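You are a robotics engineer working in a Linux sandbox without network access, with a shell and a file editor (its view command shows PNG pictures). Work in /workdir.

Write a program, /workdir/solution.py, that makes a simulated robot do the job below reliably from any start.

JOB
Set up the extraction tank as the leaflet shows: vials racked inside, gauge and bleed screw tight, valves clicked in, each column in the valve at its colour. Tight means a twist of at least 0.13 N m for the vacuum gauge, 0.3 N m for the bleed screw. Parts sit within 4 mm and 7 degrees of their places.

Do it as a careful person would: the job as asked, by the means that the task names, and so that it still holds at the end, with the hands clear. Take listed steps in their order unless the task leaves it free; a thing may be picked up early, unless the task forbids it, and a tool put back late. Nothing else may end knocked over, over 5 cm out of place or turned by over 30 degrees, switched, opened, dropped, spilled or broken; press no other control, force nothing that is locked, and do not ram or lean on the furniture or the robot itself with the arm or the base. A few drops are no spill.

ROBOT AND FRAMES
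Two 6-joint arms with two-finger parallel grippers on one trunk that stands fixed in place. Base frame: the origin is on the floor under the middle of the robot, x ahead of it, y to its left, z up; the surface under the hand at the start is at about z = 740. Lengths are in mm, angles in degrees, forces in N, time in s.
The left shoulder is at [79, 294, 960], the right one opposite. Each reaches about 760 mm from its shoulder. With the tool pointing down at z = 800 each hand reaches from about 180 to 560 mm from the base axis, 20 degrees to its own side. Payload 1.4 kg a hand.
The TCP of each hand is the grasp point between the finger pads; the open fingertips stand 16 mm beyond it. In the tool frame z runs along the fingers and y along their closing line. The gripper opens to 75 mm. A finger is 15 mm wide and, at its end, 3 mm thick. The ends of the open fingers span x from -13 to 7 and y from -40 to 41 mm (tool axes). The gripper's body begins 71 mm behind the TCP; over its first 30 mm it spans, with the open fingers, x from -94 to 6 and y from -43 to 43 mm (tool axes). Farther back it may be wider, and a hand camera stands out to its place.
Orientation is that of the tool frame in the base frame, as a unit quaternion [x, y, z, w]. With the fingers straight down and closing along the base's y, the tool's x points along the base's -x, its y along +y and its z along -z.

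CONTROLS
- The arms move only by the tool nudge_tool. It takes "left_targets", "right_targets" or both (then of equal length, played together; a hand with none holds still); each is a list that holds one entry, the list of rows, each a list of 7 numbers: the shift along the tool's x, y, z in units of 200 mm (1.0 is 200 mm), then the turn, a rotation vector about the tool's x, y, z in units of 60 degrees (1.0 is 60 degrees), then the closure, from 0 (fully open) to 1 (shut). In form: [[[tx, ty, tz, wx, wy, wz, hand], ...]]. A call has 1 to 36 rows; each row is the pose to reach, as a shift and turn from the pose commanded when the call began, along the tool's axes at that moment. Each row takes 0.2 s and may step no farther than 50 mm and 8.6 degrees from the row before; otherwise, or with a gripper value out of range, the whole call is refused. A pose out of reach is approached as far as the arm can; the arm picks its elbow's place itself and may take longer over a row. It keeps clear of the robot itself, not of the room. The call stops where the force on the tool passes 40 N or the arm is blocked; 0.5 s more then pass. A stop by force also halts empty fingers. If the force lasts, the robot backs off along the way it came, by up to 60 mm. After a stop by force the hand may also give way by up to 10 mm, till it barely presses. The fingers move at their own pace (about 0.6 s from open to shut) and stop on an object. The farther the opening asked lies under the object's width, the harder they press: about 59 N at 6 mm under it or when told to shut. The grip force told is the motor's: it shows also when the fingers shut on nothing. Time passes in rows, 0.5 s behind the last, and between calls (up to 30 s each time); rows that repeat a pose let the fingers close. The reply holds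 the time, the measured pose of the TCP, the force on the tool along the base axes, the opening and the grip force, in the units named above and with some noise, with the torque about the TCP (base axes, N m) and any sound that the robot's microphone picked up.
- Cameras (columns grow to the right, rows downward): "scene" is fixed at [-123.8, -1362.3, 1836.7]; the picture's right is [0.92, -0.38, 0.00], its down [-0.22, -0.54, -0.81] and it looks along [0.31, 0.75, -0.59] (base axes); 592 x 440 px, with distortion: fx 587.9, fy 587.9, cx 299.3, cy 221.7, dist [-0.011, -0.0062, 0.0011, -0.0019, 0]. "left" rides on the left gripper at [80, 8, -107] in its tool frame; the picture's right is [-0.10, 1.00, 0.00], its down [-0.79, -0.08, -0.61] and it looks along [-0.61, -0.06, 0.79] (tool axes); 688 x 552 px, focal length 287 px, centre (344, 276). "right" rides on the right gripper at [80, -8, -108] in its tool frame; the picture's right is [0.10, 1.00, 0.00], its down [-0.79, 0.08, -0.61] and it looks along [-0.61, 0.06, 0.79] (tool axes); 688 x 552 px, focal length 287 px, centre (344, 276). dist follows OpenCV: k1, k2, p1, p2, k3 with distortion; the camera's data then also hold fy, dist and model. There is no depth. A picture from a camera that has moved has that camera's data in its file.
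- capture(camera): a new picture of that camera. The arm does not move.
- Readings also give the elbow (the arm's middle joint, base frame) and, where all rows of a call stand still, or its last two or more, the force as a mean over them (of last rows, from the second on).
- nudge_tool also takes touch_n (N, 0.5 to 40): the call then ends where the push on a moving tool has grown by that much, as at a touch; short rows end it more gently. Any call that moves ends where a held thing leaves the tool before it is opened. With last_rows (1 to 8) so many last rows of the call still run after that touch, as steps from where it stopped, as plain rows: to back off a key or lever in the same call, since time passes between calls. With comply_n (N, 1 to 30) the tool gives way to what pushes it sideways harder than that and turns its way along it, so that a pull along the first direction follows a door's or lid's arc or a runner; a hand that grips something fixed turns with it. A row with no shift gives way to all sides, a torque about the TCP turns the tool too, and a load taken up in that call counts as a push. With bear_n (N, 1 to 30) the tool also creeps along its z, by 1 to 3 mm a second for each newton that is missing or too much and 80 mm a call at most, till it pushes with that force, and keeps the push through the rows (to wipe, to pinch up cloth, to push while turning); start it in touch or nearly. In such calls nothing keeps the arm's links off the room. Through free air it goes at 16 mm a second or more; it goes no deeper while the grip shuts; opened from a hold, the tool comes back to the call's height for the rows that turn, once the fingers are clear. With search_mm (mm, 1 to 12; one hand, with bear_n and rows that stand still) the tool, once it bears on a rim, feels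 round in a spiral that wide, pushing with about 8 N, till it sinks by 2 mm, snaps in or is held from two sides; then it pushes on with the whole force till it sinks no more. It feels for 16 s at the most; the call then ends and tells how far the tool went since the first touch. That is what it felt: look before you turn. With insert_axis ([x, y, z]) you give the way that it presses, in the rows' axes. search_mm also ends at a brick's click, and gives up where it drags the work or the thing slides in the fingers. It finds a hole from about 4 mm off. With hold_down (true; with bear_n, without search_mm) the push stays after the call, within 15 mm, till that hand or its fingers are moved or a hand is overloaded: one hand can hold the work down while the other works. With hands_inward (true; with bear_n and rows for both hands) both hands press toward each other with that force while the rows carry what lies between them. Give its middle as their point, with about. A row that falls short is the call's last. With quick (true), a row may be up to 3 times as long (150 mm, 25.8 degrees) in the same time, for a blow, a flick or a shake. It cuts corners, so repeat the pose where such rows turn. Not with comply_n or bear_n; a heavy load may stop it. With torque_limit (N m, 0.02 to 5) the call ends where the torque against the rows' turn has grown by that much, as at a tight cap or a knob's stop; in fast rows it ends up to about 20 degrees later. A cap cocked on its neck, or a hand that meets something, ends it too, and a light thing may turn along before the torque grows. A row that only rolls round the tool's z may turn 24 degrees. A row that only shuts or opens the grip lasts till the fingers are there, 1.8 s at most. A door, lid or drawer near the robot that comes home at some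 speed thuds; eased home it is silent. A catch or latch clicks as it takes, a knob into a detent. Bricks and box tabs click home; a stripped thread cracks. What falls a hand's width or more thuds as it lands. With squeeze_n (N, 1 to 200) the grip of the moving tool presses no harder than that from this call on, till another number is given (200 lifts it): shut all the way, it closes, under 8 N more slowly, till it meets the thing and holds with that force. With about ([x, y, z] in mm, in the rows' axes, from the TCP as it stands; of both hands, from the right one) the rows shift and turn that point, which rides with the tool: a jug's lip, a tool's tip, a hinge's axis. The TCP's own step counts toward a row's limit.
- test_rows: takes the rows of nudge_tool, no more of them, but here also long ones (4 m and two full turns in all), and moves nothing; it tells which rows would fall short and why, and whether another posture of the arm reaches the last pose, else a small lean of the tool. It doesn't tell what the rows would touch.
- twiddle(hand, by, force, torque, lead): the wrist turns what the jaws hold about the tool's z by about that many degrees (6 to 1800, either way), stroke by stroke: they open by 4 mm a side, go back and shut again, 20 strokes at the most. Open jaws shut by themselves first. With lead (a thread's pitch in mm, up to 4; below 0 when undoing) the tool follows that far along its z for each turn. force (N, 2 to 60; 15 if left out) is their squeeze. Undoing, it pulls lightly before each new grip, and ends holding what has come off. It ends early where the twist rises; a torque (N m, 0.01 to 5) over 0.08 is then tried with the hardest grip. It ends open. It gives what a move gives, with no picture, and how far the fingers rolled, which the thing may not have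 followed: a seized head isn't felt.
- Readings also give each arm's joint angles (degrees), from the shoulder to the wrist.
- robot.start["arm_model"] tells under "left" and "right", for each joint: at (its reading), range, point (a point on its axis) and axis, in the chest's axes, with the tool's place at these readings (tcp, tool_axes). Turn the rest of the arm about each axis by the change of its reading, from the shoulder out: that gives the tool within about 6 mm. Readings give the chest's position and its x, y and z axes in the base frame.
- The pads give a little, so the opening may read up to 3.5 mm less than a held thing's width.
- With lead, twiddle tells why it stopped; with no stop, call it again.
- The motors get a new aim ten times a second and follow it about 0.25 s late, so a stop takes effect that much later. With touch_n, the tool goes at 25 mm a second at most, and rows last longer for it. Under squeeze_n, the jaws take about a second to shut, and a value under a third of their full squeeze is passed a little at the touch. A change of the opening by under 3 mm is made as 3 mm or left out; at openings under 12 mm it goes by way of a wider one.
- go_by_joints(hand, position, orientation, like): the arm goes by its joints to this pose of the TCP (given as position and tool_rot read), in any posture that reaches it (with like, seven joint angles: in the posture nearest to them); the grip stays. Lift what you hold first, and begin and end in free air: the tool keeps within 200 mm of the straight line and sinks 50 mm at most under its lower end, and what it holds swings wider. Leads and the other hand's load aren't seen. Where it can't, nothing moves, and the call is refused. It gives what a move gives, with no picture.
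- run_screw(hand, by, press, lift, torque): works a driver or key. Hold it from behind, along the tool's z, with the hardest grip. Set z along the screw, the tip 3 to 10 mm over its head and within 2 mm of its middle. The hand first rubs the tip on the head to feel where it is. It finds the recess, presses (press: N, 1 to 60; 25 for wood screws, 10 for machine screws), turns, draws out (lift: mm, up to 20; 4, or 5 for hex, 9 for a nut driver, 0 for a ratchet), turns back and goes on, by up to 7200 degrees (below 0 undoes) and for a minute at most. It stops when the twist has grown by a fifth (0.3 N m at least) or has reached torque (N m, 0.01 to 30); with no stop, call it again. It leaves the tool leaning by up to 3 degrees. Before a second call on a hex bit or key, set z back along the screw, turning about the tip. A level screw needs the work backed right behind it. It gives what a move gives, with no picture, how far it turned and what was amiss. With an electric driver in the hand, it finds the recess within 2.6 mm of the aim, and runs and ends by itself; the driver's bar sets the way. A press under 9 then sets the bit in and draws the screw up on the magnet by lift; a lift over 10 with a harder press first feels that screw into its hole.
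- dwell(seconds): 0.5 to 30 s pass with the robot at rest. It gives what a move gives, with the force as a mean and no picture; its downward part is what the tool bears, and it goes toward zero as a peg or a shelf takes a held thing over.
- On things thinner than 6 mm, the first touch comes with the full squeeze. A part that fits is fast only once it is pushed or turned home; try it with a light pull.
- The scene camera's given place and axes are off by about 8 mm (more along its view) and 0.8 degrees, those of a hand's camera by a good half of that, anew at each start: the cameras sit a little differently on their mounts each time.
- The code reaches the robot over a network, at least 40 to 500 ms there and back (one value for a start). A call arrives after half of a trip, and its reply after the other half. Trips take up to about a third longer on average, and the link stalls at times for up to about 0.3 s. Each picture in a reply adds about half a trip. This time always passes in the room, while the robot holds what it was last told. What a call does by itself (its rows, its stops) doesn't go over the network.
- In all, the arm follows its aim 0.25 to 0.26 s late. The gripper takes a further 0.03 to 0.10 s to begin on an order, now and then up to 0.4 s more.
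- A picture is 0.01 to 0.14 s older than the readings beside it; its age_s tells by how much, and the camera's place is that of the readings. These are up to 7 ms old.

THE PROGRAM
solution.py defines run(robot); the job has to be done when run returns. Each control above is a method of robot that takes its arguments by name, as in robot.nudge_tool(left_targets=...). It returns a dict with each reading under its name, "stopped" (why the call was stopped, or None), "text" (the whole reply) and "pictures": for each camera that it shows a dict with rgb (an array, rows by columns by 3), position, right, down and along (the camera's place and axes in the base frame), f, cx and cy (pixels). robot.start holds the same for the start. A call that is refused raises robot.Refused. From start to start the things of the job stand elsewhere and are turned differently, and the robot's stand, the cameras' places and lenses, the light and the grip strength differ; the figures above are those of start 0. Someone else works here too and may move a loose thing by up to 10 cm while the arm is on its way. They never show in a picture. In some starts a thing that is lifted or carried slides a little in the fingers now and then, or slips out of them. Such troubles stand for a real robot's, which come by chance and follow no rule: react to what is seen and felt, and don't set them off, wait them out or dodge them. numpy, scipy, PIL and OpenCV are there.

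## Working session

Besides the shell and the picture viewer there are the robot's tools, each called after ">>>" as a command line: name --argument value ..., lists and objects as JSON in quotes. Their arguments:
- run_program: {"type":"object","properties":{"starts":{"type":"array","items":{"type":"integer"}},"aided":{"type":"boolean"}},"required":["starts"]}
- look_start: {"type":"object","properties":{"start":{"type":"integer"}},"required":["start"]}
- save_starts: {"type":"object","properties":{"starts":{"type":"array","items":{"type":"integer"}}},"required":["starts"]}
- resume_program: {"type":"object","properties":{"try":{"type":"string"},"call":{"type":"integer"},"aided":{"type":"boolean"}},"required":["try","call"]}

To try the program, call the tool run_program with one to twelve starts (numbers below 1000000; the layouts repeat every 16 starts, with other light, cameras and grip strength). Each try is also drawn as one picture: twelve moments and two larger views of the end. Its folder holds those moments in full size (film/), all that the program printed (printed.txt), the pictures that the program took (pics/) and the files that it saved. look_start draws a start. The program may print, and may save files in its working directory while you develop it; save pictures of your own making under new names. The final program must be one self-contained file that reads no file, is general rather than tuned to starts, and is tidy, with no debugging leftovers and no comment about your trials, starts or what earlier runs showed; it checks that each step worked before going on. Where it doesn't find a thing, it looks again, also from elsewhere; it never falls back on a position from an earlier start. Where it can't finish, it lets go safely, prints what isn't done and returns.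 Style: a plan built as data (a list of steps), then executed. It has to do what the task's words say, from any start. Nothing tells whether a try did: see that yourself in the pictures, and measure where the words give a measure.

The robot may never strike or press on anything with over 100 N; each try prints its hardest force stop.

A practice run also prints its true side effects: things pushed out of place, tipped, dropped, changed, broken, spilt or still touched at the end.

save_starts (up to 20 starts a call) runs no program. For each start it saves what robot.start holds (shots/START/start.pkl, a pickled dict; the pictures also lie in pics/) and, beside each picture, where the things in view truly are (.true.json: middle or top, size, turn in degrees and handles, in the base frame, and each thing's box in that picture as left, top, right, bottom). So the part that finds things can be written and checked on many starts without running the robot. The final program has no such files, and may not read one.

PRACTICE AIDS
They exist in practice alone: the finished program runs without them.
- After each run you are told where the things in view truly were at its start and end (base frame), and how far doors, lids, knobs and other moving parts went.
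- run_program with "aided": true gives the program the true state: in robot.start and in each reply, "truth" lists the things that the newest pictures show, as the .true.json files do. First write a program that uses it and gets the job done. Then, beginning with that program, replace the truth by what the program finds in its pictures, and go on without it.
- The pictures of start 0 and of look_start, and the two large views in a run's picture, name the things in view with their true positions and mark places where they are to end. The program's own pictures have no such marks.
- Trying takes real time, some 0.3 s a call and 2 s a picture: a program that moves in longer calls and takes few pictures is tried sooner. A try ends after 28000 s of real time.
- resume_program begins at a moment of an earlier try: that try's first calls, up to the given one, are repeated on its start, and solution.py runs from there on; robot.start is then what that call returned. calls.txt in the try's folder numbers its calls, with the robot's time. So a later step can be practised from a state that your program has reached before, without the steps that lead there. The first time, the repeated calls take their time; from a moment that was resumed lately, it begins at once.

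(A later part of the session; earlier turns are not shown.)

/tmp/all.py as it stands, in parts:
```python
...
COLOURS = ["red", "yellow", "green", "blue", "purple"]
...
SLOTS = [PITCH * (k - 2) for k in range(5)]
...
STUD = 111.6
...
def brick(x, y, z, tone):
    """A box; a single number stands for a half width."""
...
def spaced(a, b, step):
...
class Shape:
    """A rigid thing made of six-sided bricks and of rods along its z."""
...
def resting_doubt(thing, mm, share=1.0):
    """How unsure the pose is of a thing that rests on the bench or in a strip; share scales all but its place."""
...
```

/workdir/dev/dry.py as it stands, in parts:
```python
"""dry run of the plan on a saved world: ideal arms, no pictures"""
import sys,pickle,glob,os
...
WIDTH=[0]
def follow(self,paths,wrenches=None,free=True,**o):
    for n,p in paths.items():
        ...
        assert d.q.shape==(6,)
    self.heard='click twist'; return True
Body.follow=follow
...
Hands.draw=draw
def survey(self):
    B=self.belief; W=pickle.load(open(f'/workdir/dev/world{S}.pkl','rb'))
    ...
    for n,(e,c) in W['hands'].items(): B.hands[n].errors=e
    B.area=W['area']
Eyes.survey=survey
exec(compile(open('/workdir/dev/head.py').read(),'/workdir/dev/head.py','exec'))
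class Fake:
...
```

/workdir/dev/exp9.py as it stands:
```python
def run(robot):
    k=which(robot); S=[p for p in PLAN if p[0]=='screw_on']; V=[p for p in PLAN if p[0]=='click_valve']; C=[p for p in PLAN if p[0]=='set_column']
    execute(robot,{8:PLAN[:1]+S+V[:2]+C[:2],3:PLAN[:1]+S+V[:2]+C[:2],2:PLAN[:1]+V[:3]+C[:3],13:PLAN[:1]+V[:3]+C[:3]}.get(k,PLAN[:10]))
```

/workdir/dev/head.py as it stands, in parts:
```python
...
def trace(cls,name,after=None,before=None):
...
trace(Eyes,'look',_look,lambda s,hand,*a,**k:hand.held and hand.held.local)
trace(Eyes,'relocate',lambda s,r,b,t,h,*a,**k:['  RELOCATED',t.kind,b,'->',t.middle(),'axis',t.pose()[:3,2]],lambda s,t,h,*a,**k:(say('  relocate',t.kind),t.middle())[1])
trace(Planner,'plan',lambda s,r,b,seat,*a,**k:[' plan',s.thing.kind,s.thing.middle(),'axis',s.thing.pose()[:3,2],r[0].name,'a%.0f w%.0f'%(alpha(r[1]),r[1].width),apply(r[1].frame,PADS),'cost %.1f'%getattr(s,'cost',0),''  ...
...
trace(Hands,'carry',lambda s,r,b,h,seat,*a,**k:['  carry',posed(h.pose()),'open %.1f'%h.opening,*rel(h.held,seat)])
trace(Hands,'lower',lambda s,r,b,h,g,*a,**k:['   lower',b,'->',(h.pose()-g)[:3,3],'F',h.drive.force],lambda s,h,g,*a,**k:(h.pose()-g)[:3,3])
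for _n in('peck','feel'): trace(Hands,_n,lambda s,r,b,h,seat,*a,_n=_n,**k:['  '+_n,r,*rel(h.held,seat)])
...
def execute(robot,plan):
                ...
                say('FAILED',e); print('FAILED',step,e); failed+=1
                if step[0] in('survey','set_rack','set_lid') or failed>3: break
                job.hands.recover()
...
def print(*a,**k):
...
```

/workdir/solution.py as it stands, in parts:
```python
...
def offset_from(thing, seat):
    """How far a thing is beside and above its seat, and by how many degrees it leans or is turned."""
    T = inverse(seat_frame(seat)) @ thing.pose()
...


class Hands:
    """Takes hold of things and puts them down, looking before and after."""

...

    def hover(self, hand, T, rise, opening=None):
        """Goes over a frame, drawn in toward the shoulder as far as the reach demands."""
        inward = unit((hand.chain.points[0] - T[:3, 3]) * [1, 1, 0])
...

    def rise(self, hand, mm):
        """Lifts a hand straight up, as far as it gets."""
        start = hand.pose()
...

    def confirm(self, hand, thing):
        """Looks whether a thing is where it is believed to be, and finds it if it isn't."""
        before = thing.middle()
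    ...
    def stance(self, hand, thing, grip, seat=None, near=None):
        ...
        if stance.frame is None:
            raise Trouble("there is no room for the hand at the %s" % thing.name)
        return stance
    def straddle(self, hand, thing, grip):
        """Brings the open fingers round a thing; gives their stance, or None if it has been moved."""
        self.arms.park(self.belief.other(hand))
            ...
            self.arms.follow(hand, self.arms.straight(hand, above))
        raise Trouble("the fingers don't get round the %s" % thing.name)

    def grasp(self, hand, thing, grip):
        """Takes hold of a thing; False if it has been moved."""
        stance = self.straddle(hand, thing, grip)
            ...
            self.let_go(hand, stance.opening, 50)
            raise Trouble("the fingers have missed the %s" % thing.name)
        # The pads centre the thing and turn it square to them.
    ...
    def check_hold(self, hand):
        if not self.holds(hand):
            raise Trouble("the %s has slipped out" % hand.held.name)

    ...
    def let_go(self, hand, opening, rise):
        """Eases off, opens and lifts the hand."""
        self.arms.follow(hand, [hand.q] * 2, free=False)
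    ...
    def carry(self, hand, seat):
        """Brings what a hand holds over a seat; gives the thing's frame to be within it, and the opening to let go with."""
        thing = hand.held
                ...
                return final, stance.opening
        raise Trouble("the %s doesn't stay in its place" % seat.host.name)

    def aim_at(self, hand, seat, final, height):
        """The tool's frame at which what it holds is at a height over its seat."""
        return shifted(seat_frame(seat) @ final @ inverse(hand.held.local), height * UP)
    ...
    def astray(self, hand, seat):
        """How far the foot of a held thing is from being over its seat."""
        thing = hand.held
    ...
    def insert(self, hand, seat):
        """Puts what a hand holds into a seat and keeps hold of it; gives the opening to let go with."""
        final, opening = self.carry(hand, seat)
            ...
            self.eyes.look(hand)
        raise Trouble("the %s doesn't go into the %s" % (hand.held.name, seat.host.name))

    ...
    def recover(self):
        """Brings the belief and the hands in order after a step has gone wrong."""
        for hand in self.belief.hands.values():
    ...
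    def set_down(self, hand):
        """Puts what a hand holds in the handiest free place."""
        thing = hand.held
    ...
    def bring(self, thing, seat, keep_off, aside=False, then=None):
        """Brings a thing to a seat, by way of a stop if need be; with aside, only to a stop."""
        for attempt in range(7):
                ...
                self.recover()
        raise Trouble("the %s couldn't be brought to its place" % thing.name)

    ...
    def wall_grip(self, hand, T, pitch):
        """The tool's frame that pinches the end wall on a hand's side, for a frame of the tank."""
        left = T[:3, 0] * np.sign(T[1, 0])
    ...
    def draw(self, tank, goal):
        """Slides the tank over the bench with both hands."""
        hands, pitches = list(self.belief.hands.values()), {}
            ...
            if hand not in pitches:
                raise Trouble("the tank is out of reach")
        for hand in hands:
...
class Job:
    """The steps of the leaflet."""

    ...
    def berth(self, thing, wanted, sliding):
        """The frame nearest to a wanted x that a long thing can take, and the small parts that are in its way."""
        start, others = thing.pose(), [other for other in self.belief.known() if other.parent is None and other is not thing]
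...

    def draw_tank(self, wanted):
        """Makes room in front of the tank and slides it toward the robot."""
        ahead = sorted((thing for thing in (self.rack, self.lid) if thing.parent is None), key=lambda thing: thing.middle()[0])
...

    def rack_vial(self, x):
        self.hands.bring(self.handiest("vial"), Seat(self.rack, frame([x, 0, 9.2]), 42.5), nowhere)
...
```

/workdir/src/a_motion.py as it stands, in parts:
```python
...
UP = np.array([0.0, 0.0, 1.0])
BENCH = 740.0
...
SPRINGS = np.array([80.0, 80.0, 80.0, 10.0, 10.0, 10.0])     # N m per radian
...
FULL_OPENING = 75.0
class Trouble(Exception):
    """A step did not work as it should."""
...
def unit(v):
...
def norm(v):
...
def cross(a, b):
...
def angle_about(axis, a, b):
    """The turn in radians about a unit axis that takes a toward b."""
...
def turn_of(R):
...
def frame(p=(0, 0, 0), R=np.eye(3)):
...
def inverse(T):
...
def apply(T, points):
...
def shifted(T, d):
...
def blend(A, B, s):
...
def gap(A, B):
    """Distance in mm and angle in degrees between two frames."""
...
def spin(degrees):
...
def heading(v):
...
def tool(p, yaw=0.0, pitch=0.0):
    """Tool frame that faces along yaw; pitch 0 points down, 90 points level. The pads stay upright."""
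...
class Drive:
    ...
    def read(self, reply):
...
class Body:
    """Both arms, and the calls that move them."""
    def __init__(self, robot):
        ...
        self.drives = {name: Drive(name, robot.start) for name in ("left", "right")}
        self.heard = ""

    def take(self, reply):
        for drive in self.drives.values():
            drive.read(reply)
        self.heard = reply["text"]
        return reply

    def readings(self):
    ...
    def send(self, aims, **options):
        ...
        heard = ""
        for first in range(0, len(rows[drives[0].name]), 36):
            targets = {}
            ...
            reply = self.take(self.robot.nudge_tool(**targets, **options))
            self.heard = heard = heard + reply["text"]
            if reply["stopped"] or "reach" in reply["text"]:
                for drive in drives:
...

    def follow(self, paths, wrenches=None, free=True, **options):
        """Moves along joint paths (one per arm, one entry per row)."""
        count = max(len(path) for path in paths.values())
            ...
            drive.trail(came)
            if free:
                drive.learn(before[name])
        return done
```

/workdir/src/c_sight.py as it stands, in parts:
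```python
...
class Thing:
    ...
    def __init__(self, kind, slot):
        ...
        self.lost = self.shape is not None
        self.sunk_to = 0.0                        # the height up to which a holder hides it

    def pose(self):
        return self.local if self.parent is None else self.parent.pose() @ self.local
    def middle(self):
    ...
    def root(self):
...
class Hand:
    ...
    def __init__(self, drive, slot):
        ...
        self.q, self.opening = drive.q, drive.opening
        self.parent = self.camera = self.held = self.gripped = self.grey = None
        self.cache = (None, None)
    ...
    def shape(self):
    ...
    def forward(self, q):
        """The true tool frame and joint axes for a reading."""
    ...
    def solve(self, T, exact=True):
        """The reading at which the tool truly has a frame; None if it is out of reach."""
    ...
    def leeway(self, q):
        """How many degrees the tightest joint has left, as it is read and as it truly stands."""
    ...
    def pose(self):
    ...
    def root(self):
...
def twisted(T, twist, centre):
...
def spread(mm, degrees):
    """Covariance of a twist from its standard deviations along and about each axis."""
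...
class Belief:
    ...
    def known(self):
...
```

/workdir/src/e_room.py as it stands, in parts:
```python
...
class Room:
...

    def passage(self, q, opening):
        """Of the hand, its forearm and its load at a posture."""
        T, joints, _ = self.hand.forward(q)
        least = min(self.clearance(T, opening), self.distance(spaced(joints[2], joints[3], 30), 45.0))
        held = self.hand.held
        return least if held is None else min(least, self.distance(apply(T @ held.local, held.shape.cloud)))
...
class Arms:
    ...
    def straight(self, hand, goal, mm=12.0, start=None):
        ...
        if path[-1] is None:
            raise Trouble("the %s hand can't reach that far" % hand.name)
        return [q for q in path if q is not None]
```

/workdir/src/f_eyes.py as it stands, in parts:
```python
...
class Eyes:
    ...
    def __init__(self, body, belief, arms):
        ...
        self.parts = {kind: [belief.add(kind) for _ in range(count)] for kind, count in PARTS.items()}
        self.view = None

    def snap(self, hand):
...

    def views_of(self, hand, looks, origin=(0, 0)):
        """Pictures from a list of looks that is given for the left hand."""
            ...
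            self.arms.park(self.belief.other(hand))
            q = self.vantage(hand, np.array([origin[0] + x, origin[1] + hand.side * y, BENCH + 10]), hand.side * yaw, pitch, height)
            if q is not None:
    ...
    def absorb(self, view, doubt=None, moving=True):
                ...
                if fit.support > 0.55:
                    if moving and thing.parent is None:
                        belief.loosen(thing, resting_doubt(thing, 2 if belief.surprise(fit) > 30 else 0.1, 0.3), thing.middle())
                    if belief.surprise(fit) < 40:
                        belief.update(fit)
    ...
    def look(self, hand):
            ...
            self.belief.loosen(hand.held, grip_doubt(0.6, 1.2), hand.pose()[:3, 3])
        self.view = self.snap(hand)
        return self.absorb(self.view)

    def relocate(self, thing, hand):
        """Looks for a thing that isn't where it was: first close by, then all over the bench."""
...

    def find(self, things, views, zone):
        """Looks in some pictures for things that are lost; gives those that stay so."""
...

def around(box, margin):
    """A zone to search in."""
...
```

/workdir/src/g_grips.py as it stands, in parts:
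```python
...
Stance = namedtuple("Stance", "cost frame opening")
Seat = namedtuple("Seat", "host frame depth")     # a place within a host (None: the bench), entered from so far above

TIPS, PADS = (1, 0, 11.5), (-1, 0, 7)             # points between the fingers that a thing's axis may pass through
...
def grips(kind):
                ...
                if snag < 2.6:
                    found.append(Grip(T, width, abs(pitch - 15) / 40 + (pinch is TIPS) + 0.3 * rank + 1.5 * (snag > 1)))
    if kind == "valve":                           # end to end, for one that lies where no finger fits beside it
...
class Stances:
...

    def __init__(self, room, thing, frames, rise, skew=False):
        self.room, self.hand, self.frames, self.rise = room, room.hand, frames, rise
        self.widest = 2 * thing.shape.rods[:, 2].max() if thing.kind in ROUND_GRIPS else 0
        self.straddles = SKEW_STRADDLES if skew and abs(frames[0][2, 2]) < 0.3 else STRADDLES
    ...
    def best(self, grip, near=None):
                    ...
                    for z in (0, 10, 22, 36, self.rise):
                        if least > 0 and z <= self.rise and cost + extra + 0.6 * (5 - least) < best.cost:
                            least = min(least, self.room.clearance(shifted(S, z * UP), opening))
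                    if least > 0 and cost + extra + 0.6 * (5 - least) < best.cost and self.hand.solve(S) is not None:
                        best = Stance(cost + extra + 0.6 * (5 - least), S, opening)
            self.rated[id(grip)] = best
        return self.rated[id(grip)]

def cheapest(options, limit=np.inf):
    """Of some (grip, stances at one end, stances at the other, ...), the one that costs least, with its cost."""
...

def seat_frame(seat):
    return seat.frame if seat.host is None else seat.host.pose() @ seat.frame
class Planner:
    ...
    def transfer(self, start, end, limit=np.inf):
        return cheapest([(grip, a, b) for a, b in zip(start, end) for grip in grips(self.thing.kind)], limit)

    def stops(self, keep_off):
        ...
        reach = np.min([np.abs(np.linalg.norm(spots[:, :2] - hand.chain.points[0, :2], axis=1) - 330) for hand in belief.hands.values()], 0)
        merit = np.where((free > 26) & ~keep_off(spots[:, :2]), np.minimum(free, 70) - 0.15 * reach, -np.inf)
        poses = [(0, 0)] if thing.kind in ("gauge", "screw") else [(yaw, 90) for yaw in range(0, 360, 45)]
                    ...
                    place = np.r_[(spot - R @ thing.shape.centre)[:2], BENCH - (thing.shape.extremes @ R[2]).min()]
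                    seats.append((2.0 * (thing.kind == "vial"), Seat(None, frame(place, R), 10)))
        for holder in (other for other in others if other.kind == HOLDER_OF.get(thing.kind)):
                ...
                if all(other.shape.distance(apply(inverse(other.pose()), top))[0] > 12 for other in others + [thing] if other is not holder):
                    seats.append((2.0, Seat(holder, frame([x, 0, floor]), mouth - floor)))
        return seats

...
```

```bash
cd /workdir && export OPENBLAS_NUM_THREADS=1 && python - <<'E'
import re
def sub(f,a,b,n=1):
    s=open(f).read(); assert s.count(a)>=1,(f,a); open(f,'w').write(s.replace(a,b) if n==0 else s.replace(a,b,n))
# ---- motion
f='src/a_motion.py'
sub(f,'''        self.heard = ""

    def take(self, reply):
        for drive in self.drives.values():
            drive.read(reply)
        self.heard = reply["text"]
        return reply
''','''        self.snaps = 0                            # how often something has been heard to snap in

    def take(self, reply):
        for drive in self.drives.values():
            drive.read(reply)
        self.snaps += any(line.startswith("heard") and ("snap" in line or "click" in line) for line in reply["text"].splitlines())
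        return reply
''')
sub(f,'''        heard = ""
        for first''','''        for first''')
sub(f,'''            self.heard = heard = heard + reply["text"]
''','')
sub(f,'''    def follow(self, paths, wrenches=None, free=True, **options):
        """Moves along joint paths (one per arm, one entry per row)."""''','''    def follow(self, paths, wrenches=None, slop=np.inf, **options):
        """Moves along joint paths, one per arm; a miss of under slop mm is put down to the joints' friction."""''')
sub(f,'''            if free:
                drive.learn''','''            if gap(drive.told, drive.chain.forward(path[-1])[0])[0] < slop:
                drive.learn''')
# ---- room
f='src/e_room.py'
sub(f,'''    def passage(self, q, opening):
        """Of the hand, its forearm and its load at a posture."""
        T, joints, _ = self.hand.forward(q)
        least = min(self.clearance(T, opening), self.distance(spaced(joints[2], joints[3], 30), 45.0))
''','''    def elbow_room(self, q):
        """Of the forearm and the wrist at a posture."""
        T, joints, _ = self.hand.forward(q)
        wrist = apply(T, self.hand.chain.wrist)
        return self.distance(np.vstack([spaced(joints[2], joints[3], 30), spaced(joints[3], wrist, 20), wrist]), 46.0)

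    def passage(self, q, opening):
        """Of the hand, its forearm and its load at a posture."""
        T = self.hand.forward(q)[0]
        least = min(self.clearance(T, opening), self.elbow_room(q))
''')
# ---- eyes
f='src/f_eyes.py'
sub(f,'''                    if moving and thing.parent is None:
                        belief.loosen(thing, resting_doubt(thing, 2 if belief.surprise(fit) > 30 else 0.1, 0.3), thing.middle())
''','''                    jolted = belief.surprise(fit) > 30
                    if moving and thing.parent is None:
                        belief.loosen(thing, resting_doubt(thing, 2 if jolted else 0.1, 0.3), thing.middle())
                    elif moving and jolted and fit.support > 0.65:
                        belief.loosen(thing, seated_doubt(thing, 1.5), thing.middle())
''')
s=open(f).read(); a=s.index('    def relocate('); b=s.index('    def find(self, things')
s=s[:a]+'''    def circle(self, hand, place):
        """Pictures of a place from three sides, each with the shares of the things that it shows."""
        bearing = hand.side * heading(place - hand.chain.points[0])
        looks = [((0, 0), bearing + yaw, pitch, place[2] - BENCH + 140) for yaw, pitch in ((0, 10), (-55, 15), (55, 15))]
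        return [(view, self.absorb(view)) for view in self.views_of(hand, looks, place)]

    def shows(self, thing, sights):
        """Whether some pictures bear out where a thing is believed to be."""
        shares = sorted(shares[thing] for _, shares in sights if thing in shares)
        return bool(shares) and np.mean(shares[-2:]) > 0.55

    def relocate(self, thing, hand):
        """Looks for a thing that doesn't seem to be where it was: first close by, then all over the bench."""
        belief, last = self.belief, thing.middle()
        sights = self.circle(hand, last)
        views = [view for view, _ in sights]
        if not thing.lost and not self.shows(thing, sights) and thing.parent is not None:
            if self.shows(thing.root(), sights) or self.shows(thing.parent, sights):
                belief.loosen(thing, seated_doubt(thing, 4), last)
            else:
                self.relocate(thing.root(), hand)
                views = [view for view, _ in self.circle(hand, thing.middle())]
            sights = [(view, self.absorb(view)) for view in views]
        if thing.lost or not self.shows(thing, sights):
            thing.local, thing.parent, thing.lost = thing.pose(), None, True
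            if self.find([thing], views, around([last[:2]] * 2, 130)):
                self.comb(thing, hand)
            else:
                self.settle(views)
        self.arms.sync()

    def comb(self, thing, hand):
        """Looks for a lost thing all over the bench."""
        belief, views = self.belief, []
        origin = self.parts["tank"][0].middle() * [0, 1, 0] + [belief.area[:, 0].mean(), 0, 0]
        for looks, seer in product((ROUND_LOOKS, EXTRA_LOOKS), (hand, belief.other(hand))):
            for view in self.views_of(seer, looks, origin):
                self.absorb(view)
                views = views[-9:] + [view]
            if not self.find([thing], views, around(belief.area, 100)):
                return self.settle(views)
        self.arms.sync()
        raise Trouble("the %s is nowhere to be seen" % thing.name)

    def settle(self, views):
        """Refines what has just been found in some pictures."""
        for view in views:
            self.absorb(view, moving=False)
        self.arms.sync()
        low, high = self.extent()
        self.belief.area = np.array([np.minimum(self.belief.area[0], low), np.maximum(self.belief.area[1], high)])

'''+s[b:]
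s=s.replace("np.array([origin[0] + x, origin[1] + hand.side * y, BENCH + 10])","np.array([origin[0] + x, origin[1] + hand.side * y, max(origin[2], BENCH + 10)])").replace("origin=(0, 0)","origin=(0, 0, 0)")
s=s.replace('''def around(box''','''def seated_doubt(thing, mm):
    return spread(mm, 70 * mm / (thing.shape.radius + 15))


def around(box''')
s=s.replace("        self.view = None\n","").replace('''        self.view = self.snap(hand)
        return self.absorb(self.view)''','''        return self.absorb(self.snap(hand))''')
open(f,'w').write(s)
# ---- grips
f='src/g_grips.py'
sub(f,'''Seat = namedtuple("Seat", "host frame depth")     # a place within a host (None: the bench), entered from so far above
''','''# A place within a host (None: the bench). It is entered from depth mm above; a thing less than slack mm over it is in.
# pushes are the forces to bring it home with, one after the other.
Seat = namedtuple("Seat", "host frame depth slack pushes", defaults=(4.0, (5,)))
''')
sub(f,'''    def __init__(self, room, thing, frames, rise, skew=False):
        self.room, self.hand, self.frames, self.rise = room, room.hand, frames, rise
''','''    def __init__(self, room, thing, frames, rise, skew=False, tight=0.0):
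        self.room, self.hand, self.frames, self.rise = room, room.hand, frames, rise
        self.tight = tight                        # the least clearance that will do
''')
sub(f,'''                        if least > 0 and z <= self.rise''','''                        if least > self.tight and z <= self.rise''')
sub(f,'''                    if least > 0 and cost + extra + 0.6 * (5 - least) < best.cost and self.hand.solve(S) is not None:
                        best = Stance(cost + extra + 0.6 * (5 - least), S, opening)
''','''                    if least > self.tight and cost + extra + 0.6 * (5 - least) < best.cost:
                        q = self.hand.solve(S)
                        if q is not None and self.room.elbow_room(q) > 2 * self.tight:
                            best = Stance(cost + extra + 0.6 * (5 - least), S, opening)
''')
sub(f,"1.5 * (snag > 1)","2.5 * (snag > 1)")
sub(f,'''        return cheapest([(grip, a, b) for a, b in zip(start, end) for grip in grips(self.thing.kind)], limit)
''','''        failed = self.thing.failed
        return cheapest([(grip, a, b, 3 * failed.count((a.hand.name, id(grip)))) for a, b in zip(start, end)
                         for grip in grips(self.thing.kind)], limit)
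''')
s=open(f).read(); a=s.index('def cheapest('); b=s.index('def seat_frame')
s=s[:a]+'''def cheapest(options, limit):
    """Of some (grip, stances at one end, stances at the other, surcharge), the one that costs least, with its cost."""
    best = limit, None
    bounds = [grip.cost + start.bound(grip) + end.bound(grip) + extra for grip, start, end, extra in options]
    for k in np.argsort(bounds):
        grip, *ends, _ = options[k]
        cost = bounds[k]
        for end in ends:
            if cost < best[0]:
                cost += end.best(grip).cost - end.bound(grip)
        if cost < best[0]:
            best = cost, options[k]
    return best


'''+s[b:]
s=s.replace('''np.minimum(free, 70) - 0.15 * reach, -np.inf)''','''np.minimum(free, 70) - 0.15 * reach - 0.05 * way, -np.inf)''')
s=s.replace('''        merit = np.where(''','''        way = np.linalg.norm(spots - thing.middle(), axis=1)
        merit = np.where(''')
s=s.replace('''seats.append((2.0 * (thing.kind == "vial"), Seat(None, frame(place, R), 10)))''','''seats.append((2.0 * (thing.kind == "vial") + norm(place - thing.middle()) / 150, Seat(None, frame(place, R), 10)))''')
s=s.replace('''seats.append((2.0, Seat(holder, frame([x, 0, floor]), mouth - floor)))
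        return seats''','''seats.append((2.0, Seat(holder, frame([x, 0, floor]), mouth - floor)))
        return sorted(seats, key=lambda pair: pair[0])''')
open(f,'w').write(s)
sub('src/c_sight.py','''        self.sunk_to = 0.0                        # the height up to which a holder hides it
''','''        self.sunk_to = 0.0                        # the height up to which a holder hides it
        self.failed = []                          # the hands and grips with which it could not be brought
''')
sub('src/c_sight.py','self.parent = self.camera = self.held = self.gripped = self.grey = None','self.parent = self.camera = self.held = self.gripped = self.source = self.grey = None')
E
cat > src/h_hands.py <<'E'

# ---------------------------------------------------------------- picking and placing

SQUEEZE = {"vial": 30, **dict.fromkeys(COLOURS, 30)}
FULL_SQUEEZE = 200


def nowhere(places):
    return np.zeros(len(places), bool)


def downward(newtons):
    return np.array([0, 0, -newtons, 0, 0, 0.0])


def offset_from(thing, seat):
    """How far a thing is beside and above its seat, and by how many degrees it leans or is turned."""
    T = inverse(seat_frame(seat)) @ thing.pose()
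    degrees = gap(T, np.eye(4))[1] if thing.kind in LONG_GRIPS else np.degrees(np.arccos(np.clip(T[2, 2], -1, 1)))
    return norm(T[:2, 3]), T[2, 3], degrees


def is_seated(thing, seat):
    if thing.lost or thing.parent is not seat.host:
        return False
    beside, above, degrees = offset_from(thing, seat)
    return seat.host is None or beside < 4 and -4.5 < above < seat.slack + 1 and degrees < 7


class Hands:
    """Takes hold of things and puts them down, looking before and after."""

    def __init__(self, body, belief, arms, eyes):
        self.body, self.belief, self.arms, self.eyes = body, belief, arms, eyes

    def hover(self, hand, T, rise, opening=None):
        """Goes over a frame, drawn in toward the shoulder as far as the reach demands."""
        inward = unit((hand.chain.points[0] - T[:3, 3]) * [1, 1, 0])
        for back in range(0, 80, 4):
            q = hand.solve(shifted(T, rise * UP + back * inward))
            if q is not None:
                return self.arms.travel(hand, q, opening)
        raise Trouble("the %s hand can't reach that far" % hand.name)

    def rise(self, hand, mm):
        """Lifts a hand straight up, as far as it gets."""
        start = hand.pose()
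        path = [hand.solve(shifted(start, z * UP)) for z in np.linspace(0, mm, int(mm / 9) + 2)[1:]]
        path = [q for q in path if q is not None]
        return not path or self.arms.follow(hand, path)

    def relax(self, hand):
        self.arms.follow(hand, [hand.q] * 2, slop=0)

    def confirm(self, hand, thing):
        """Looks whether a thing is where it is believed to be, and finds it if it isn't."""
        before = thing.middle()
        if self.eyes.look(hand).get(thing, 1) > 0.45:
            return norm(thing.middle() - before) < 7
        back = hand.q
        self.eyes.relocate(thing, hand)
        if norm(thing.middle() - before) > 4:
            return False
        self.arms.park(self.belief.other(hand))
        self.arms.travel(hand, back)
        return True

    def stance(self, hand, thing, grip, seat=None, near=None):
        """The best way to stand at a thing or at its seat; a little tighter than planned will do."""
        T, rise = (thing.pose(), lift_of(thing)) if seat is None else (seat_frame(seat), seat.depth + HOVER)
        room = Room(self.belief, hand, [thing], alone=True)
        for tight, higher in ((0, rise), (-2.5, rise - 8)):
            stance = Stances(room, thing, alike(thing, T), higher, seat is None, tight).best(grip, near)
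            if stance.frame is not None:
                return stance
        raise Trouble("there is no room for the hand at the %s" % thing.name)

    def straddle(self, hand, thing, grip):
        """Brings the open fingers round a thing; gives their stance, or None if it has been moved."""
        self.arms.park(self.belief.other(hand))
        stance = self.stance(hand, thing, grip)
        over = apply(thing.pose(), thing.shape.extremes)[:, 2].max() + 14 - stance.frame[2, 3] + 16
        self.hover(hand, stance.frame, over + 16, stance.opening)
        if not self.confirm(hand, thing):
            return None
        stance = self.stance(hand, thing, grip, near=hand.q)
        if gap(hand.pose(), stance.frame)[1] > 20:
            self.hover(hand, stance.frame, over + 16)
        hand.drive.closure = 1 - stance.opening / FULL_OPENING
        above, side = shifted(stance.frame, (over - 6) * UP), stance.frame[:3, 1]
        slack = (stance.opening - grip.width) / 2
        for attempt in range(4):
            self.arms.follow(hand, self.arms.straight(hand, above))
            if abs((hand.pose() - above)[:3, 3] @ side) < 0.3 * slack + 0.3 * attempt and gap(hand.pose(), above)[0] < 6:
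                break
            self.rise(hand, 14)
        for attempt in range(5):
            self.arms.follow(hand, self.arms.straight(hand, stance.frame, 8), slop=6)
            error = (hand.pose() - stance.frame)[:3, 3]
            if (abs(error @ side) < 0.4 * slack + 1 + 0.5 * attempt and abs(error @ cross(UP, side)) < 2.2 + 0.6 * attempt
                    and -3.5 - 0.5 * attempt < error[2] < 2 + 0.5 * attempt):
                return stance
            self.arms.follow(hand, self.arms.straight(hand, above))
        raise Trouble("the fingers don't get round the %s" % thing.name)

    def grasp(self, hand, thing, grip):
        """Takes hold of a thing; False if it has been moved."""
        stance = self.straddle(hand, thing, grip)
        if stance is None:
            return False
        self.arms.open(hand, 0, squeeze_n=SQUEEZE.get(thing.kind, FULL_SQUEEZE))
        if not grip.width - 5 < hand.opening < grip.width + 5.5:
            self.let_go(hand, stance.opening, 50)
            self.eyes.relocate(thing, hand)
            raise Trouble("the fingers have missed the %s" % thing.name)
        # The pads centre the thing and turn it square to them.
        nominal = inverse(grip.frame)
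        seen = min((inverse(hand.pose()) @ T for T in alike(thing, thing.pose())), key=lambda T: gap(T, nominal)[1])
        pinch = apply(grip.frame, PADS)
        local = twisted(nominal, np.r_[(apply(seen, pinch) - PADS) * [1, 0, 1], turn_of(seen[:3, :3] @ nominal[:3, :3].T) * [0, 1, 0]],
                        np.array(PADS, float))
        hand.source = Seat(None, thing.pose(), 8)
        self.belief.put(thing, hand.pose() @ local, grip_doubt(0.8, 2) + spread(0.2, 0.5), hand, apply(hand.pose(), PADS))
        hand.held, hand.gripped = thing, hand.opening
        return True

    def holds(self, hand):
        return hand.held is not None and hand.opening > 0.65 * hand.gripped

    def check_hold(self, hand):
        if not self.holds(hand):
            raise Trouble("the %s has slipped out" % hand.held.name)

    def pick(self, hand, thing, grip):
        lift = lift_of(thing)
        if not self.grasp(hand, thing, grip):
            return False
        thing.sunk_to = 0.0
        self.rise(hand, lift + 8)
        self.check_hold(hand)
        self.eyes.look(hand)
        return True

    def let_go(self, hand, opening, rise):
        """Eases off, opens and lifts the hand."""
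        self.relax(hand)
        self.arms.open(hand, opening)
        self.rise(hand, rise)

    def release(self, hand, seat, opening):
        thing, T = hand.held, hand.held.pose()
        if seat.host and thing.kind in ROUND_GRIPS:
            T = shifted(seat_frame(seat), max(offset_from(thing, seat)[1], 0) * UP)
        self.belief.put(thing, T, seated_doubt(thing, 1.5), seat.host)
        thing.sunk_to = seat_frame(seat)[2, 3] + seat.depth if seat.host else 0.0
        hand.held = None
        self.let_go(hand, opening, apply(T, thing.shape.extremes)[:, 2].max() + 36 - hand.pose()[2, 3])

    def carry(self, hand, seat):
        """Brings what a hand holds over a seat; gives the thing's frame to be within it, and the opening to let go with."""
        thing = hand.held
        for _ in range(3):
            stance = self.stance(hand, thing, Grip(inverse(thing.local), hand.opening, 0), seat)
            final = inverse(seat_frame(seat)) @ stance.frame @ thing.local
            rim = -np.inf if seat.host is None else apply(seat.host.root().pose(), seat.host.root().shape.extremes)[:, 2].max()
            self.hover(hand, stance.frame, max(seat.depth, rim - seat_frame(seat)[2, 3] - 3) + HOVER)
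            self.check_hold(hand)
            if seat.host is None or self.confirm(hand, seat.host):
                return final, stance.opening
        raise Trouble("the %s doesn't stay in its place" % seat.host.name)

    def aim_at(self, hand, seat, final, height):
        """The tool's frame at which what it holds is at a height over its seat."""
        return shifted(seat_frame(seat) @ final @ inverse(hand.held.local), height * UP)

    def height(self, hand, seat):
        return offset_from(hand.held, seat)[1]

    def astray(self, hand, seat):
        """How far the foot of a held thing is from being over its seat."""
        thing = hand.held
        feet = np.outer([-1, 1], [thing.shape.half[0] * (thing.kind in LONG_GRIPS), 0, 0])
        return np.linalg.norm(apply(inverse(seat_frame(seat)) @ thing.pose(), feet)[:, :2] - feet[:, :2], axis=1).max()

    def lower(self, hand, mm):
        """Goes straight down from where the hand is; the soft joints give way to what it meets."""
        self.arms.follow(hand, self.arms.straight(hand, shifted(hand.pose(), -mm * UP), 4), slop=0)
        self.check_hold(hand)

    def press(self, hand, seat):
        """Bears down on a held thing, ever harder, till it snaps in or is seen to stand on the rim; then eases off."""
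        snaps, last = self.body.snaps, 0.0
        for newtons in seat.pushes:
            ramp = np.r_[np.linspace(last, newtons, int((newtons - last) / 3) + 2)[1:], newtons]
            going = self.arms.follow(hand, [hand.q] * len(ramp), [downward(force) for force in ramp], slop=0)
            last = newtons if going else 0.0
            if not going or self.body.snaps > snaps or self.height(hand, seat) > seat.depth - 0.5:
                break
        ramp = np.linspace(last, 0, int(last / 6) + 2)[1:]
        self.arms.follow(hand, [hand.q] * len(ramp), [downward(force) for force in ramp], slop=0)
        self.check_hold(hand)

    def peck(self, hand, seat, final):
        """Lines a held thing up just over its seat's mouth and tries to bring it home."""
        snaps = self.body.snaps
        for attempt in range(5):
            mouth = self.aim_at(hand, seat, final, seat.depth + 4)
            high = shifted(mouth, 9 * UP)
            self.arms.follow(hand, self.arms.straight(hand, high) + self.arms.straight(hand, mouth, 4, high))
            if self.astray(hand, seat) < 0.7 + 0.2 * attempt:
                break
        self.lower(hand, self.height(hand, seat) - max(seat.depth - 12, -2))
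        if seat.depth > 15 and self.height(hand, seat) < seat.depth - 5:
            self.arms.follow(hand, self.arms.straight(hand, self.aim_at(hand, seat, final, 9), 8), slop=0)
            self.lower(hand, self.height(hand, seat) + 3)
        if self.body.snaps == snaps and (self.height(hand, seat) > 1 or max(seat.pushes) > 5):
            self.press(hand, seat)
        return self.body.snaps > snaps or -5 < self.height(hand, seat) < seat.slack

    def insert(self, hand, seat):
        """Puts what a hand holds into a seat and keeps hold of it; gives the opening to let go with."""
        final, opening = self.carry(hand, seat)
        if seat.host is None:
            self.arms.follow(hand, self.arms.straight(hand, self.aim_at(hand, seat, final, 6), 6))
            self.lower(hand, apply(hand.held.pose(), hand.held.shape.extremes)[:, 2].min() - BENCH + 3)
            return opening
        for _ in range(7):
            if self.peck(hand, seat, final):
                return opening
            self.rise(hand, seat.depth + HOVER - self.height(hand, seat))
            self.check_hold(hand)
            if not self.confirm(hand, seat.host):
                final, opening = self.carry(hand, seat)
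        raise Trouble("the %s doesn't go into the %s" % (hand.held.name, seat.host.name))

    def recover(self):
        """Brings the belief and the hands in order after a step has gone wrong."""
        for hand in self.belief.hands.values():
            if hand.held is not None:
                self.relax(hand)
            if self.holds(hand):
                self.set_down(hand)
            elif hand.held is not None:
                thing, hand.held = hand.held, None
                thing.local, thing.parent, thing.lost = thing.pose(), None, True
                self.rise(hand, 30)

    def set_down(self, hand):
        """Puts what a hand holds in the handiest free place."""
        thing, stop = hand.held, hand.source
        self.rise(hand, 30)
        self.eyes.look(hand)
        if thing.kind in ROUND_GRIPS:
            planner, grip = Planner(self.belief, thing), Grip(inverse(thing.local), hand.opening, 0)
            side, best = list(self.belief.hands.values()).index(hand), np.inf
            for extra, seat in planner.stops(nowhere):
                stances = planner.at(seat)[side]
                if extra + stances.bound(grip) < best and extra + stances.best(grip).cost < best:
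                    best, stop = extra + stances.best(grip).cost, seat
        self.release(hand, stop, self.insert(hand, stop))
        self.confirm(hand, thing)

    def find(self, thing):
        """Looks for a thing that is lost."""
        if thing.lost:
            y = 0 if thing.local is None else thing.middle()[1]
            hand = self.belief.hands["left" if y >= 0 else "right"]
            (self.eyes.comb if thing.local is None else self.eyes.relocate)(thing, hand)

    def bring(self, thing, seat, keep_off=nowhere, aside=False):
        """Brings a thing to a seat, by way of a stop if need be; with aside, only to a stop."""
        for _ in range(8):
            self.find(thing)
            hand, grip, first = Planner(self.belief, thing).plan(seat, keep_off, aside)
            try:
                if self.pick(hand, thing, grip):
                    self.release(hand, first, self.insert(hand, first))
                    if self.confirm(hand, thing) and (aside or first is seat) and is_seated(thing, first):
                        return
            except Trouble as trouble:
                print("Trying again, since %s." % trouble)
                thing.failed.append((hand.name, id(grip)))
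                self.recover()
        raise Trouble("the %s couldn't be brought to its place" % thing.name)

    # ------------------------------------------------------------ screwing

    def swing(self, hand, centre, degrees, newtons=0.0, slop=np.inf):
        """Turns a hand about the upright through a point; gives the twist in N m that holds it back at the end."""
        start = hand.swung
        angles = np.linspace(0, degrees, int(abs(degrees) / 7) + 2)
        frames = [twisted(start, np.r_[0, 0, 0, np.radians(angle) * UP], centre) for angle in angles]
        path = [hand.solve(T) for T in frames]
        if any(q is None for q in path):
            raise Trouble("the %s hand can't turn that far" % hand.name)
        hand.swung = frames[-1]
        self.arms.follow(hand, path[1:], [downward(newtons)] * len(path), slop=slop)
        rates = (path[-1] - path[-2]) / abs(np.radians(angles[1]))
        return float(SPRINGS * rates @ (path[-1] - hand.q))

    def sweep(self, hand, thing, T, opening):
        """The widest range of turns about an upright thing that a hand has from a frame, as its two ends in degrees."""
        room, ends = Room(self.belief, hand, [thing], alone=True), [0, 0]
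        for k, step in enumerate((-5, 5)):
            while abs(ends[k]) < 240:
                q = hand.solve(twisted(T, np.r_[0, 0, 0, np.radians(ends[k] + step) * UP], thing.middle()))
                if q is None or hand.leeway(q) < 5 or room.passage(q, opening) < 1:
                    break
                ends[k] += step
        return ends

    def twister(self, thing):
        """The hand and the grip for turning an upright thing; at a pitch of 15 degrees the wrist stays right over it."""
        options = []
        for stances, grip in product(Planner(self.belief, thing).source, grips(thing.kind)):
            pitch = np.degrees(np.arctan2(grip.frame[0, 2], -grip.frame[2, 2]))
            if -1 < pitch < 46 and stances.best(grip).frame is not None:
                low, high = self.sweep(stances.hand, thing, *stances.best(grip)[1:])
                if high - low > 30:
                    options.append((grip.cost + abs(pitch - 15) / 10 - (high - low) / 50, stances.hand, grip))
        if not options:
            raise Trouble("no hand can turn the %s" % thing.name)
        return min(options, key=lambda option: option[0])[1:]

    def tighten(self, thing, torque):
        """Screws a thing down stroke by stroke. The squeeze is so light that the pads slip soon after the torque is reached."""
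        hand, grip = self.twister(thing)
        stance = self.straddle(hand, thing, grip)
        if stance is None:
            raise Trouble("the %s doesn't stay in its place" % thing.name)
        low, high = self.sweep(hand, thing, stance.frame, stance.opening)
        hand.swung, centre, angle = stance.frame, thing.middle(), 0
        squeeze = 1000 * torque / grip.width
        try:
            for _ in range(16):
                self.swing(hand, centre, high - angle)
                self.arms.open(hand, 0, squeeze_n=squeeze)
                if abs(hand.opening - grip.width) > 4:
                    raise Trouble("the fingers have missed the %s" % thing.name)
                twists = []
                for part in np.diff(np.linspace(high, low, int((high - low) / 40) + 2)):
                    twists.append(self.swing(hand, centre, part, slop=0))
                angle = low
                if min(twists[-2:]) > 0.5 * torque:
                    return
                self.arms.open(hand, stance.opening)
            raise Trouble("the %s doesn't get tight" % thing.name)
        finally:
            self.let_go(hand, stance.opening, 45)

    # ------------------------------------------------------------ the bench and the tank

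    def feels_bench(self, hand, x, y):
        """Whether the shut fingers meet the bench at a place."""
        self.arms.park(self.belief.other(hand))
        room = Room(self.belief, hand)
        for yaw in (0, -45, 45, -90, 90):
            T = tool([x, y, BENCH], yaw * hand.side, 5) @ frame([0, 0, -16])
            postures = [hand.solve(shifted(T, z * UP)) for z in (20, 70)]
            if all(q is not None and room.passage(q, 0) > 6 for q in postures) and hand.solve(shifted(T, -15 * UP)) is not None:
                self.arms.travel(hand, postures[1], 0)
                self.arms.follow(hand, self.arms.straight(hand, shifted(T, 10 * UP)))
                self.arms.follow(hand, self.arms.straight(hand, shifted(T, -14 * UP), 4), slop=0)
                met = hand.pose()[2, 3] > T[2, 3] - 6
                self.rise(hand, 70)
                return met
        return False

    def wall_grip(self, hand, T, pitch):
        """The tool's frame that pinches the end wall on a hand's side, for a frame of the tank."""
        left = T[:3, 0] * np.sign(T[1, 0])
        return tool(T[:3, 3] + hand.side * 126.5 * left + 83 * UP, heading(left) - 90, pitch) @ frame([8, 0, -7])

    def draw(self, tank, goal):
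        """Slides the tank over the bench with both hands."""
        hands, pitches = list(self.belief.hands.values()), {}
        for hand in hands:
            for pitch in range(15, 70, 5):
                postures = [hand.solve(shifted(self.wall_grip(hand, T, pitch), z * UP)) for T in (tank.pose(), goal) for z in (0, 45)]
                if all(q is not None and hand.leeway(q) > 5 for q in postures):
                    pitches.setdefault(hand, pitch)
            if hand not in pitches:
                raise Trouble("the tank is out of reach")
        for hand in hands:
            self.arms.park(hand)
        for hand in hands:
            self.hover(hand, self.wall_grip(hand, tank.pose(), pitches[hand]), 45, 26)
            if not self.confirm(hand, tank):
                return
        for hand in hands:
            for z in (26, 0):
                self.arms.follow(hand, self.arms.straight(hand, shifted(self.wall_grip(hand, tank.pose(), pitches[hand]), z * UP), 8))
        for hand in hands:
            self.arms.open(hand, 0, squeeze_n=FULL_SQUEEZE)
        pull = 7.0
        for _ in range(4 * all(2 < hand.opening < 11 for hand in hands)):
            start, before = tank.pose(), [hand.pose() for hand in hands]
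            if norm((goal - start)[:2, 3]) < 5:
                break
            shares = np.linspace(0, 1, int(gap(start, goal)[0] / 5) + 3)[1:]
            paths = {hand.name: [hand.solve(blend(start, goal, s) @ inverse(start) @ T) for s in shares] for hand, T in zip(hands, before)}
            if any(q is None for path in paths.values() for q in path):
                break
            wrench = np.r_[pull * unit((goal - start)[:3, 3]), 0, 0, 0]
            self.body.follow(paths, {name: [wrench] * len(shares) for name in paths}, slop=0)
            self.arms.sync()
            (a, b), (c, d) = [apply(T, PADS) for T in before], [apply(hand.pose(), PADS) for hand in hands]
            moved = np.r_[(c + d - a - b) / 2 * [1, 1, 0], angle_about(UP, b - a, d - c) * UP]
            tank.local = twisted(tank.local, moved, (a + b) / 2)
            self.belief.loosen(tank, resting_doubt(tank, 2.5), tank.middle())
            pull += 1.5
        self.body.follow({hand.name: [hand.q] * 2 for hand in hands}, slop=0)
        for hand in hands:
            self.arms.open(hand, 26)
        for hand in hands:
            self.rise(hand, 45)
        for hand in hands:
            self.confirm(hand, tank)
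E
cat > src/i_job.py <<'E'

# ---------------------------------------------------------------- the job

class Job:
    """The steps of the leaflet."""

    def __init__(self, robot):
        self.body = Body(robot)
        self.belief = Belief(self.body, robot.start["pictures"])
        self.arms = Arms(self.body, self.belief)
        self.eyes = Eyes(self.body, self.belief, self.arms)
        self.hands = Hands(self.body, self.belief, self.arms, self.eyes)
        self.parts = self.eyes.parts
        self.tank, self.rack, self.lid = (self.parts[kind][0] for kind in ("tank", "rack", "lid"))

    def survey(self):
        self.eyes.survey()
        for thing in (self.tank, self.rack):
            self.hands.find(thing)

    def feel_edge(self, wanted, y):
        """Feels how far toward a wanted x the bench goes on in front of the parts."""
        area, hand = self.belief.area, self.belief.hands["left" if y > 0 else "right"]
        for x in np.arange(max(wanted, area[0, 0] - 80), area[0, 0] - 12, 16):
            if self.hands.feels_bench(hand, x, y):
                area[0, 0] = x
                return

    def berth(self, thing, wanted, sliding):
        """The frame nearest to a wanted x that a long thing can take, and the small parts that are in its way."""
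        start, others = thing.pose(), [other for other in self.belief.known() if other.parent is None and other is not thing]
        outline = Shape(brick(thing.shape.half[0], thing.shape.half[1], (-10, 200), "black"))
        clouds = [apply(other.pose(), other.shape.cloud) for other in others]
        small = np.array([other.shape.radius < 60 for other in others])
        R = spin(90 * np.sign(start[1, 0]))
        best = start[0, 3] - 8, start, []
        for aside in range(-40, 41, 5):
            for x in np.arange(max(wanted, self.belief.area[0, 0] + 0.55 * thing.shape.half[1]), best[0], 3):
                goal = frame([x, start[1, 3] + aside, start[2, 3]], R)
                way = [inverse(blend(start, goal, s)) for s in (np.linspace(0.3, 1, 4) if sliding else [1])]
                touched = np.array([min(outline.distance(apply(T, cloud)).min() for T in way) for cloud in clouds]) < 6 + 2 * sliding
                if not (touched & ~small).any():
                    cost = x + 0.15 * abs(aside) + 15 * touched.sum()
                    if cost < best[0]:
                        best = cost, goal, [other for other, hit in zip(others, touched) if hit]
                    break
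        return best[1:]

    def lane(self, places):
        return np.abs(places[:, 1] - self.tank.middle()[1]) < 200

    def draw_tank(self, wanted):
        """Makes room in front of the tank and slides it toward the robot."""
        if self.tank.pose()[0, 3] < wanted + 10:
            return
        row = sorted((thing for thing in (self.rack, self.lid) if thing.parent is None), key=lambda thing: thing.middle()[0])
        row.append(self.tank)
        gaps = [a.shape.half[1] + b.shape.half[1] + 10 for a, b in zip(row, row[1:])]
        self.feel_edge(wanted - sum(gaps) - 0.55 * row[0].shape.half[1], row[0].middle()[1])
        for k, thing in enumerate(row):
            for _ in range(3):
                goal, in_the_way = self.berth(thing, wanted - sum(gaps[k:]), thing is self.tank)
                if thing.pose()[0, 3] - goal[0, 3] < 10:
                    break
                for other in in_the_way:
                    self.hands.bring(other, self.port(0), self.lane, aside=True)
                if thing is self.tank:
                    self.hands.draw(thing, goal)
                else:
                    self.hands.bring(thing, Seat(None, goal, 8))

    def in_tank(self, thing, height, depth, slack):
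        flipped = thing.pose()[:3, 0] @ self.tank.pose()[:3, 0] < 0
        return Seat(self.tank, frame([0, 0, height], spin(180 * flipped)), depth, slack)

    def from_left(self, k):
        """The number of the port that is the kth from the robot's left."""
        return k if self.lid.pose()[1, 0] < 0 else len(SLOTS) - 1 - k

    def port(self, k):
        return Seat(self.lid, frame([SLOTS[self.from_left(k)], 0, 15.6]), 10, 2.5, (10, 18, 26, 34))

    def set_rack(self):
        self.hands.bring(self.rack, self.in_tank(self.rack, 14.2, 79, 4))

    def bring_one(self, kind, seat):
        """Brings the handiest of several like things to a seat."""
        free = [thing for thing in self.parts[kind] if thing.parent not in (self.rack, self.lid)]
        thing = min(free, key=lambda thing: np.inf if thing.lost else thing.middle()[0] + 300 * (thing.pose()[2, 2] < 0.9))
        self.hands.bring(thing, seat)

    def rack_vial(self, k):
        self.bring_one("vial", Seat(self.rack, frame([SLOTS[k], 0, 5]), 46.7, 3))

    def set_lid(self):
        self.hands.bring(self.lid, self.in_tank(self.lid, 87.7, 6, 3))

    def screw_on(self, kind, x, torque):
        thing = self.parts[kind][0]
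        self.hands.bring(thing, Seat(self.lid, frame([x, 0, 26]), 11, 9, (3,)))
        self.hands.tighten(thing, torque)

    def click_valve(self, k):
        self.bring_one("valve", self.port(k))

    def set_column(self, k):
        k = self.from_left(k)
        self.hands.bring(self.parts[COLOURS[k]][0], Seat(self.lid, frame([SLOTS[k], 0, 38.6]), 9, 4.5, (4, 8)))


PLAN = [
    ("survey",),
    ("draw_tank", 470),
    ("set_rack",),
    ("draw_tank", 400),
    *[("rack_vial", k) for k in range(5)],
    ("set_lid",),
    ("screw_on", "gauge", -STUD, 0.25),
    ("screw_on", "screw", STUD, 0.45),
    *[("click_valve", k) for k in range(5)],
    *[("set_column", k) for k in range(5)],
]
E
python - <<'E'
import re
def sub(f,a,b):
    s=open(f).read(); assert a in s,(f,a); open(f,'w').write(s.replace(a,b))
f='/workdir/dev/head.py'
sub(f,"""trace(Hands,'lower',lambda s,r,b,h,g,*a,**k:['   lower',b,'->',(h.pose()-g)[:3,3],'F',h.drive.force],lambda s,h,g,*a,**k:(h.pose()-g)[:3,3])""",
"""SEAT=[None]
trace(Hands,'carry',None,lambda s,h,seat:SEAT.__setitem__(0,seat))
def off(h):
    T=seat_frame(SEAT[0]); return h.held.pose()[:3,3]-T[:3,3]
trace(Hands,'lower',lambda s,r,b,h,g,*a,**k:['   lower',b,'->',off(h),'F',h.drive.force],lambda s,h,g,*a,**k:off(h))
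trace(Arms,'follow',lambda s,r,b,h,p,w=None,**k:w and h.held and ['    push %.0f'%-w[-1][2],off(h),'F',h.drive.force,'lean %.1f'%offset_from(h.held,SEAT[0])[2]])
trace(Hands,'swing',lambda s,r,b,h,c,d,*a,**k:['   swing %.0f: %.2f'%(d,r),'ft %.2f'%h.drive.torque[2],'err',(h.pose()-h.swung)[:3,3],'o %.1f %.0fN'%(h.opening,h.drive.grip_force)])
trace(Hands,'feels_bench',lambda s,r,b,h,x,y:['  bench at %.0f'%x,r])""")
s=open(f).read(); s=re.sub(r"trace\(Hands,'press'.*\n","",s).replace("t.middle())[1])","None if t.local is None else t.middle())[1])"); open(f,'w').write(s)
f='/workdir/dev/dry.py'
sub(f,"free=True,","slop=0,")
sub(f,"self.heard='click twist'; return True","return True")
sub(f,"def survey(self):","""_t=Hands.tighten
def tighten(s,t,tq):
    WIDTH[0]=grips(t.kind)[0].width; sw=Hands.swing; Hands.swing=lambda *a,**k:sw(*a,**k)+1
    try: _t(s,t,tq)
    finally: Hands.swing=sw
Hands.tighten=tighten
_f=Hands.feels_bench
def feels(s,h,x,y):
    rise=Hands.rise; Hands.rise=lambda *a:(rise(*a),OK.append(1)); OK=[]
    try: _f(s,h,x,y)
    finally: Hands.rise=rise
    return bool(OK) and x>EDGE[0]
Hands.feels_bench=feels; EDGE=[0]
def survey(self):""")
sub(f,"    B.area=W['area']","    B.area=W['area']; EDGE[0]=self.parts['tank'][0].local[0,3]-335")
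E
(timeout 550 python dev/dry.py 15 0 4 3 2>&1 | tail -30) & (timeout 550 python dev/dry.py 14 1 8 2 2>&1 | tail -30); wait
```

```text
== 15
clock 0 pics 0 cpu 53
== 0
clock 0 pics 0 cpu 111
== 4
clock 0 pics 0 cpu 189
== 3
FAILED ('set_rack',) no hand can bring the rack to its place
clock 0 pics 0 cpu 190
== 14
clock 0 pics 0 cpu 81
== 1
clock 0 pics 0 cpu 134
== 8
Trying again, since there is no clear way for the left hand.
Trying again, since there is no clear way for the right hand.
clock 0 pics 0 cpu 219
== 2
FAILED ('click_valve', 1) no hand can bring the valve to its place
FAILED ('click_valve', 2) no hand can bring the valve to its place
FAILED ('click_valve', 3) no hand can bring the valve to its place
FAILED ('click_valve', 4) no hand can bring the valve to its place
clock 0 pics 0 cpu 327
```

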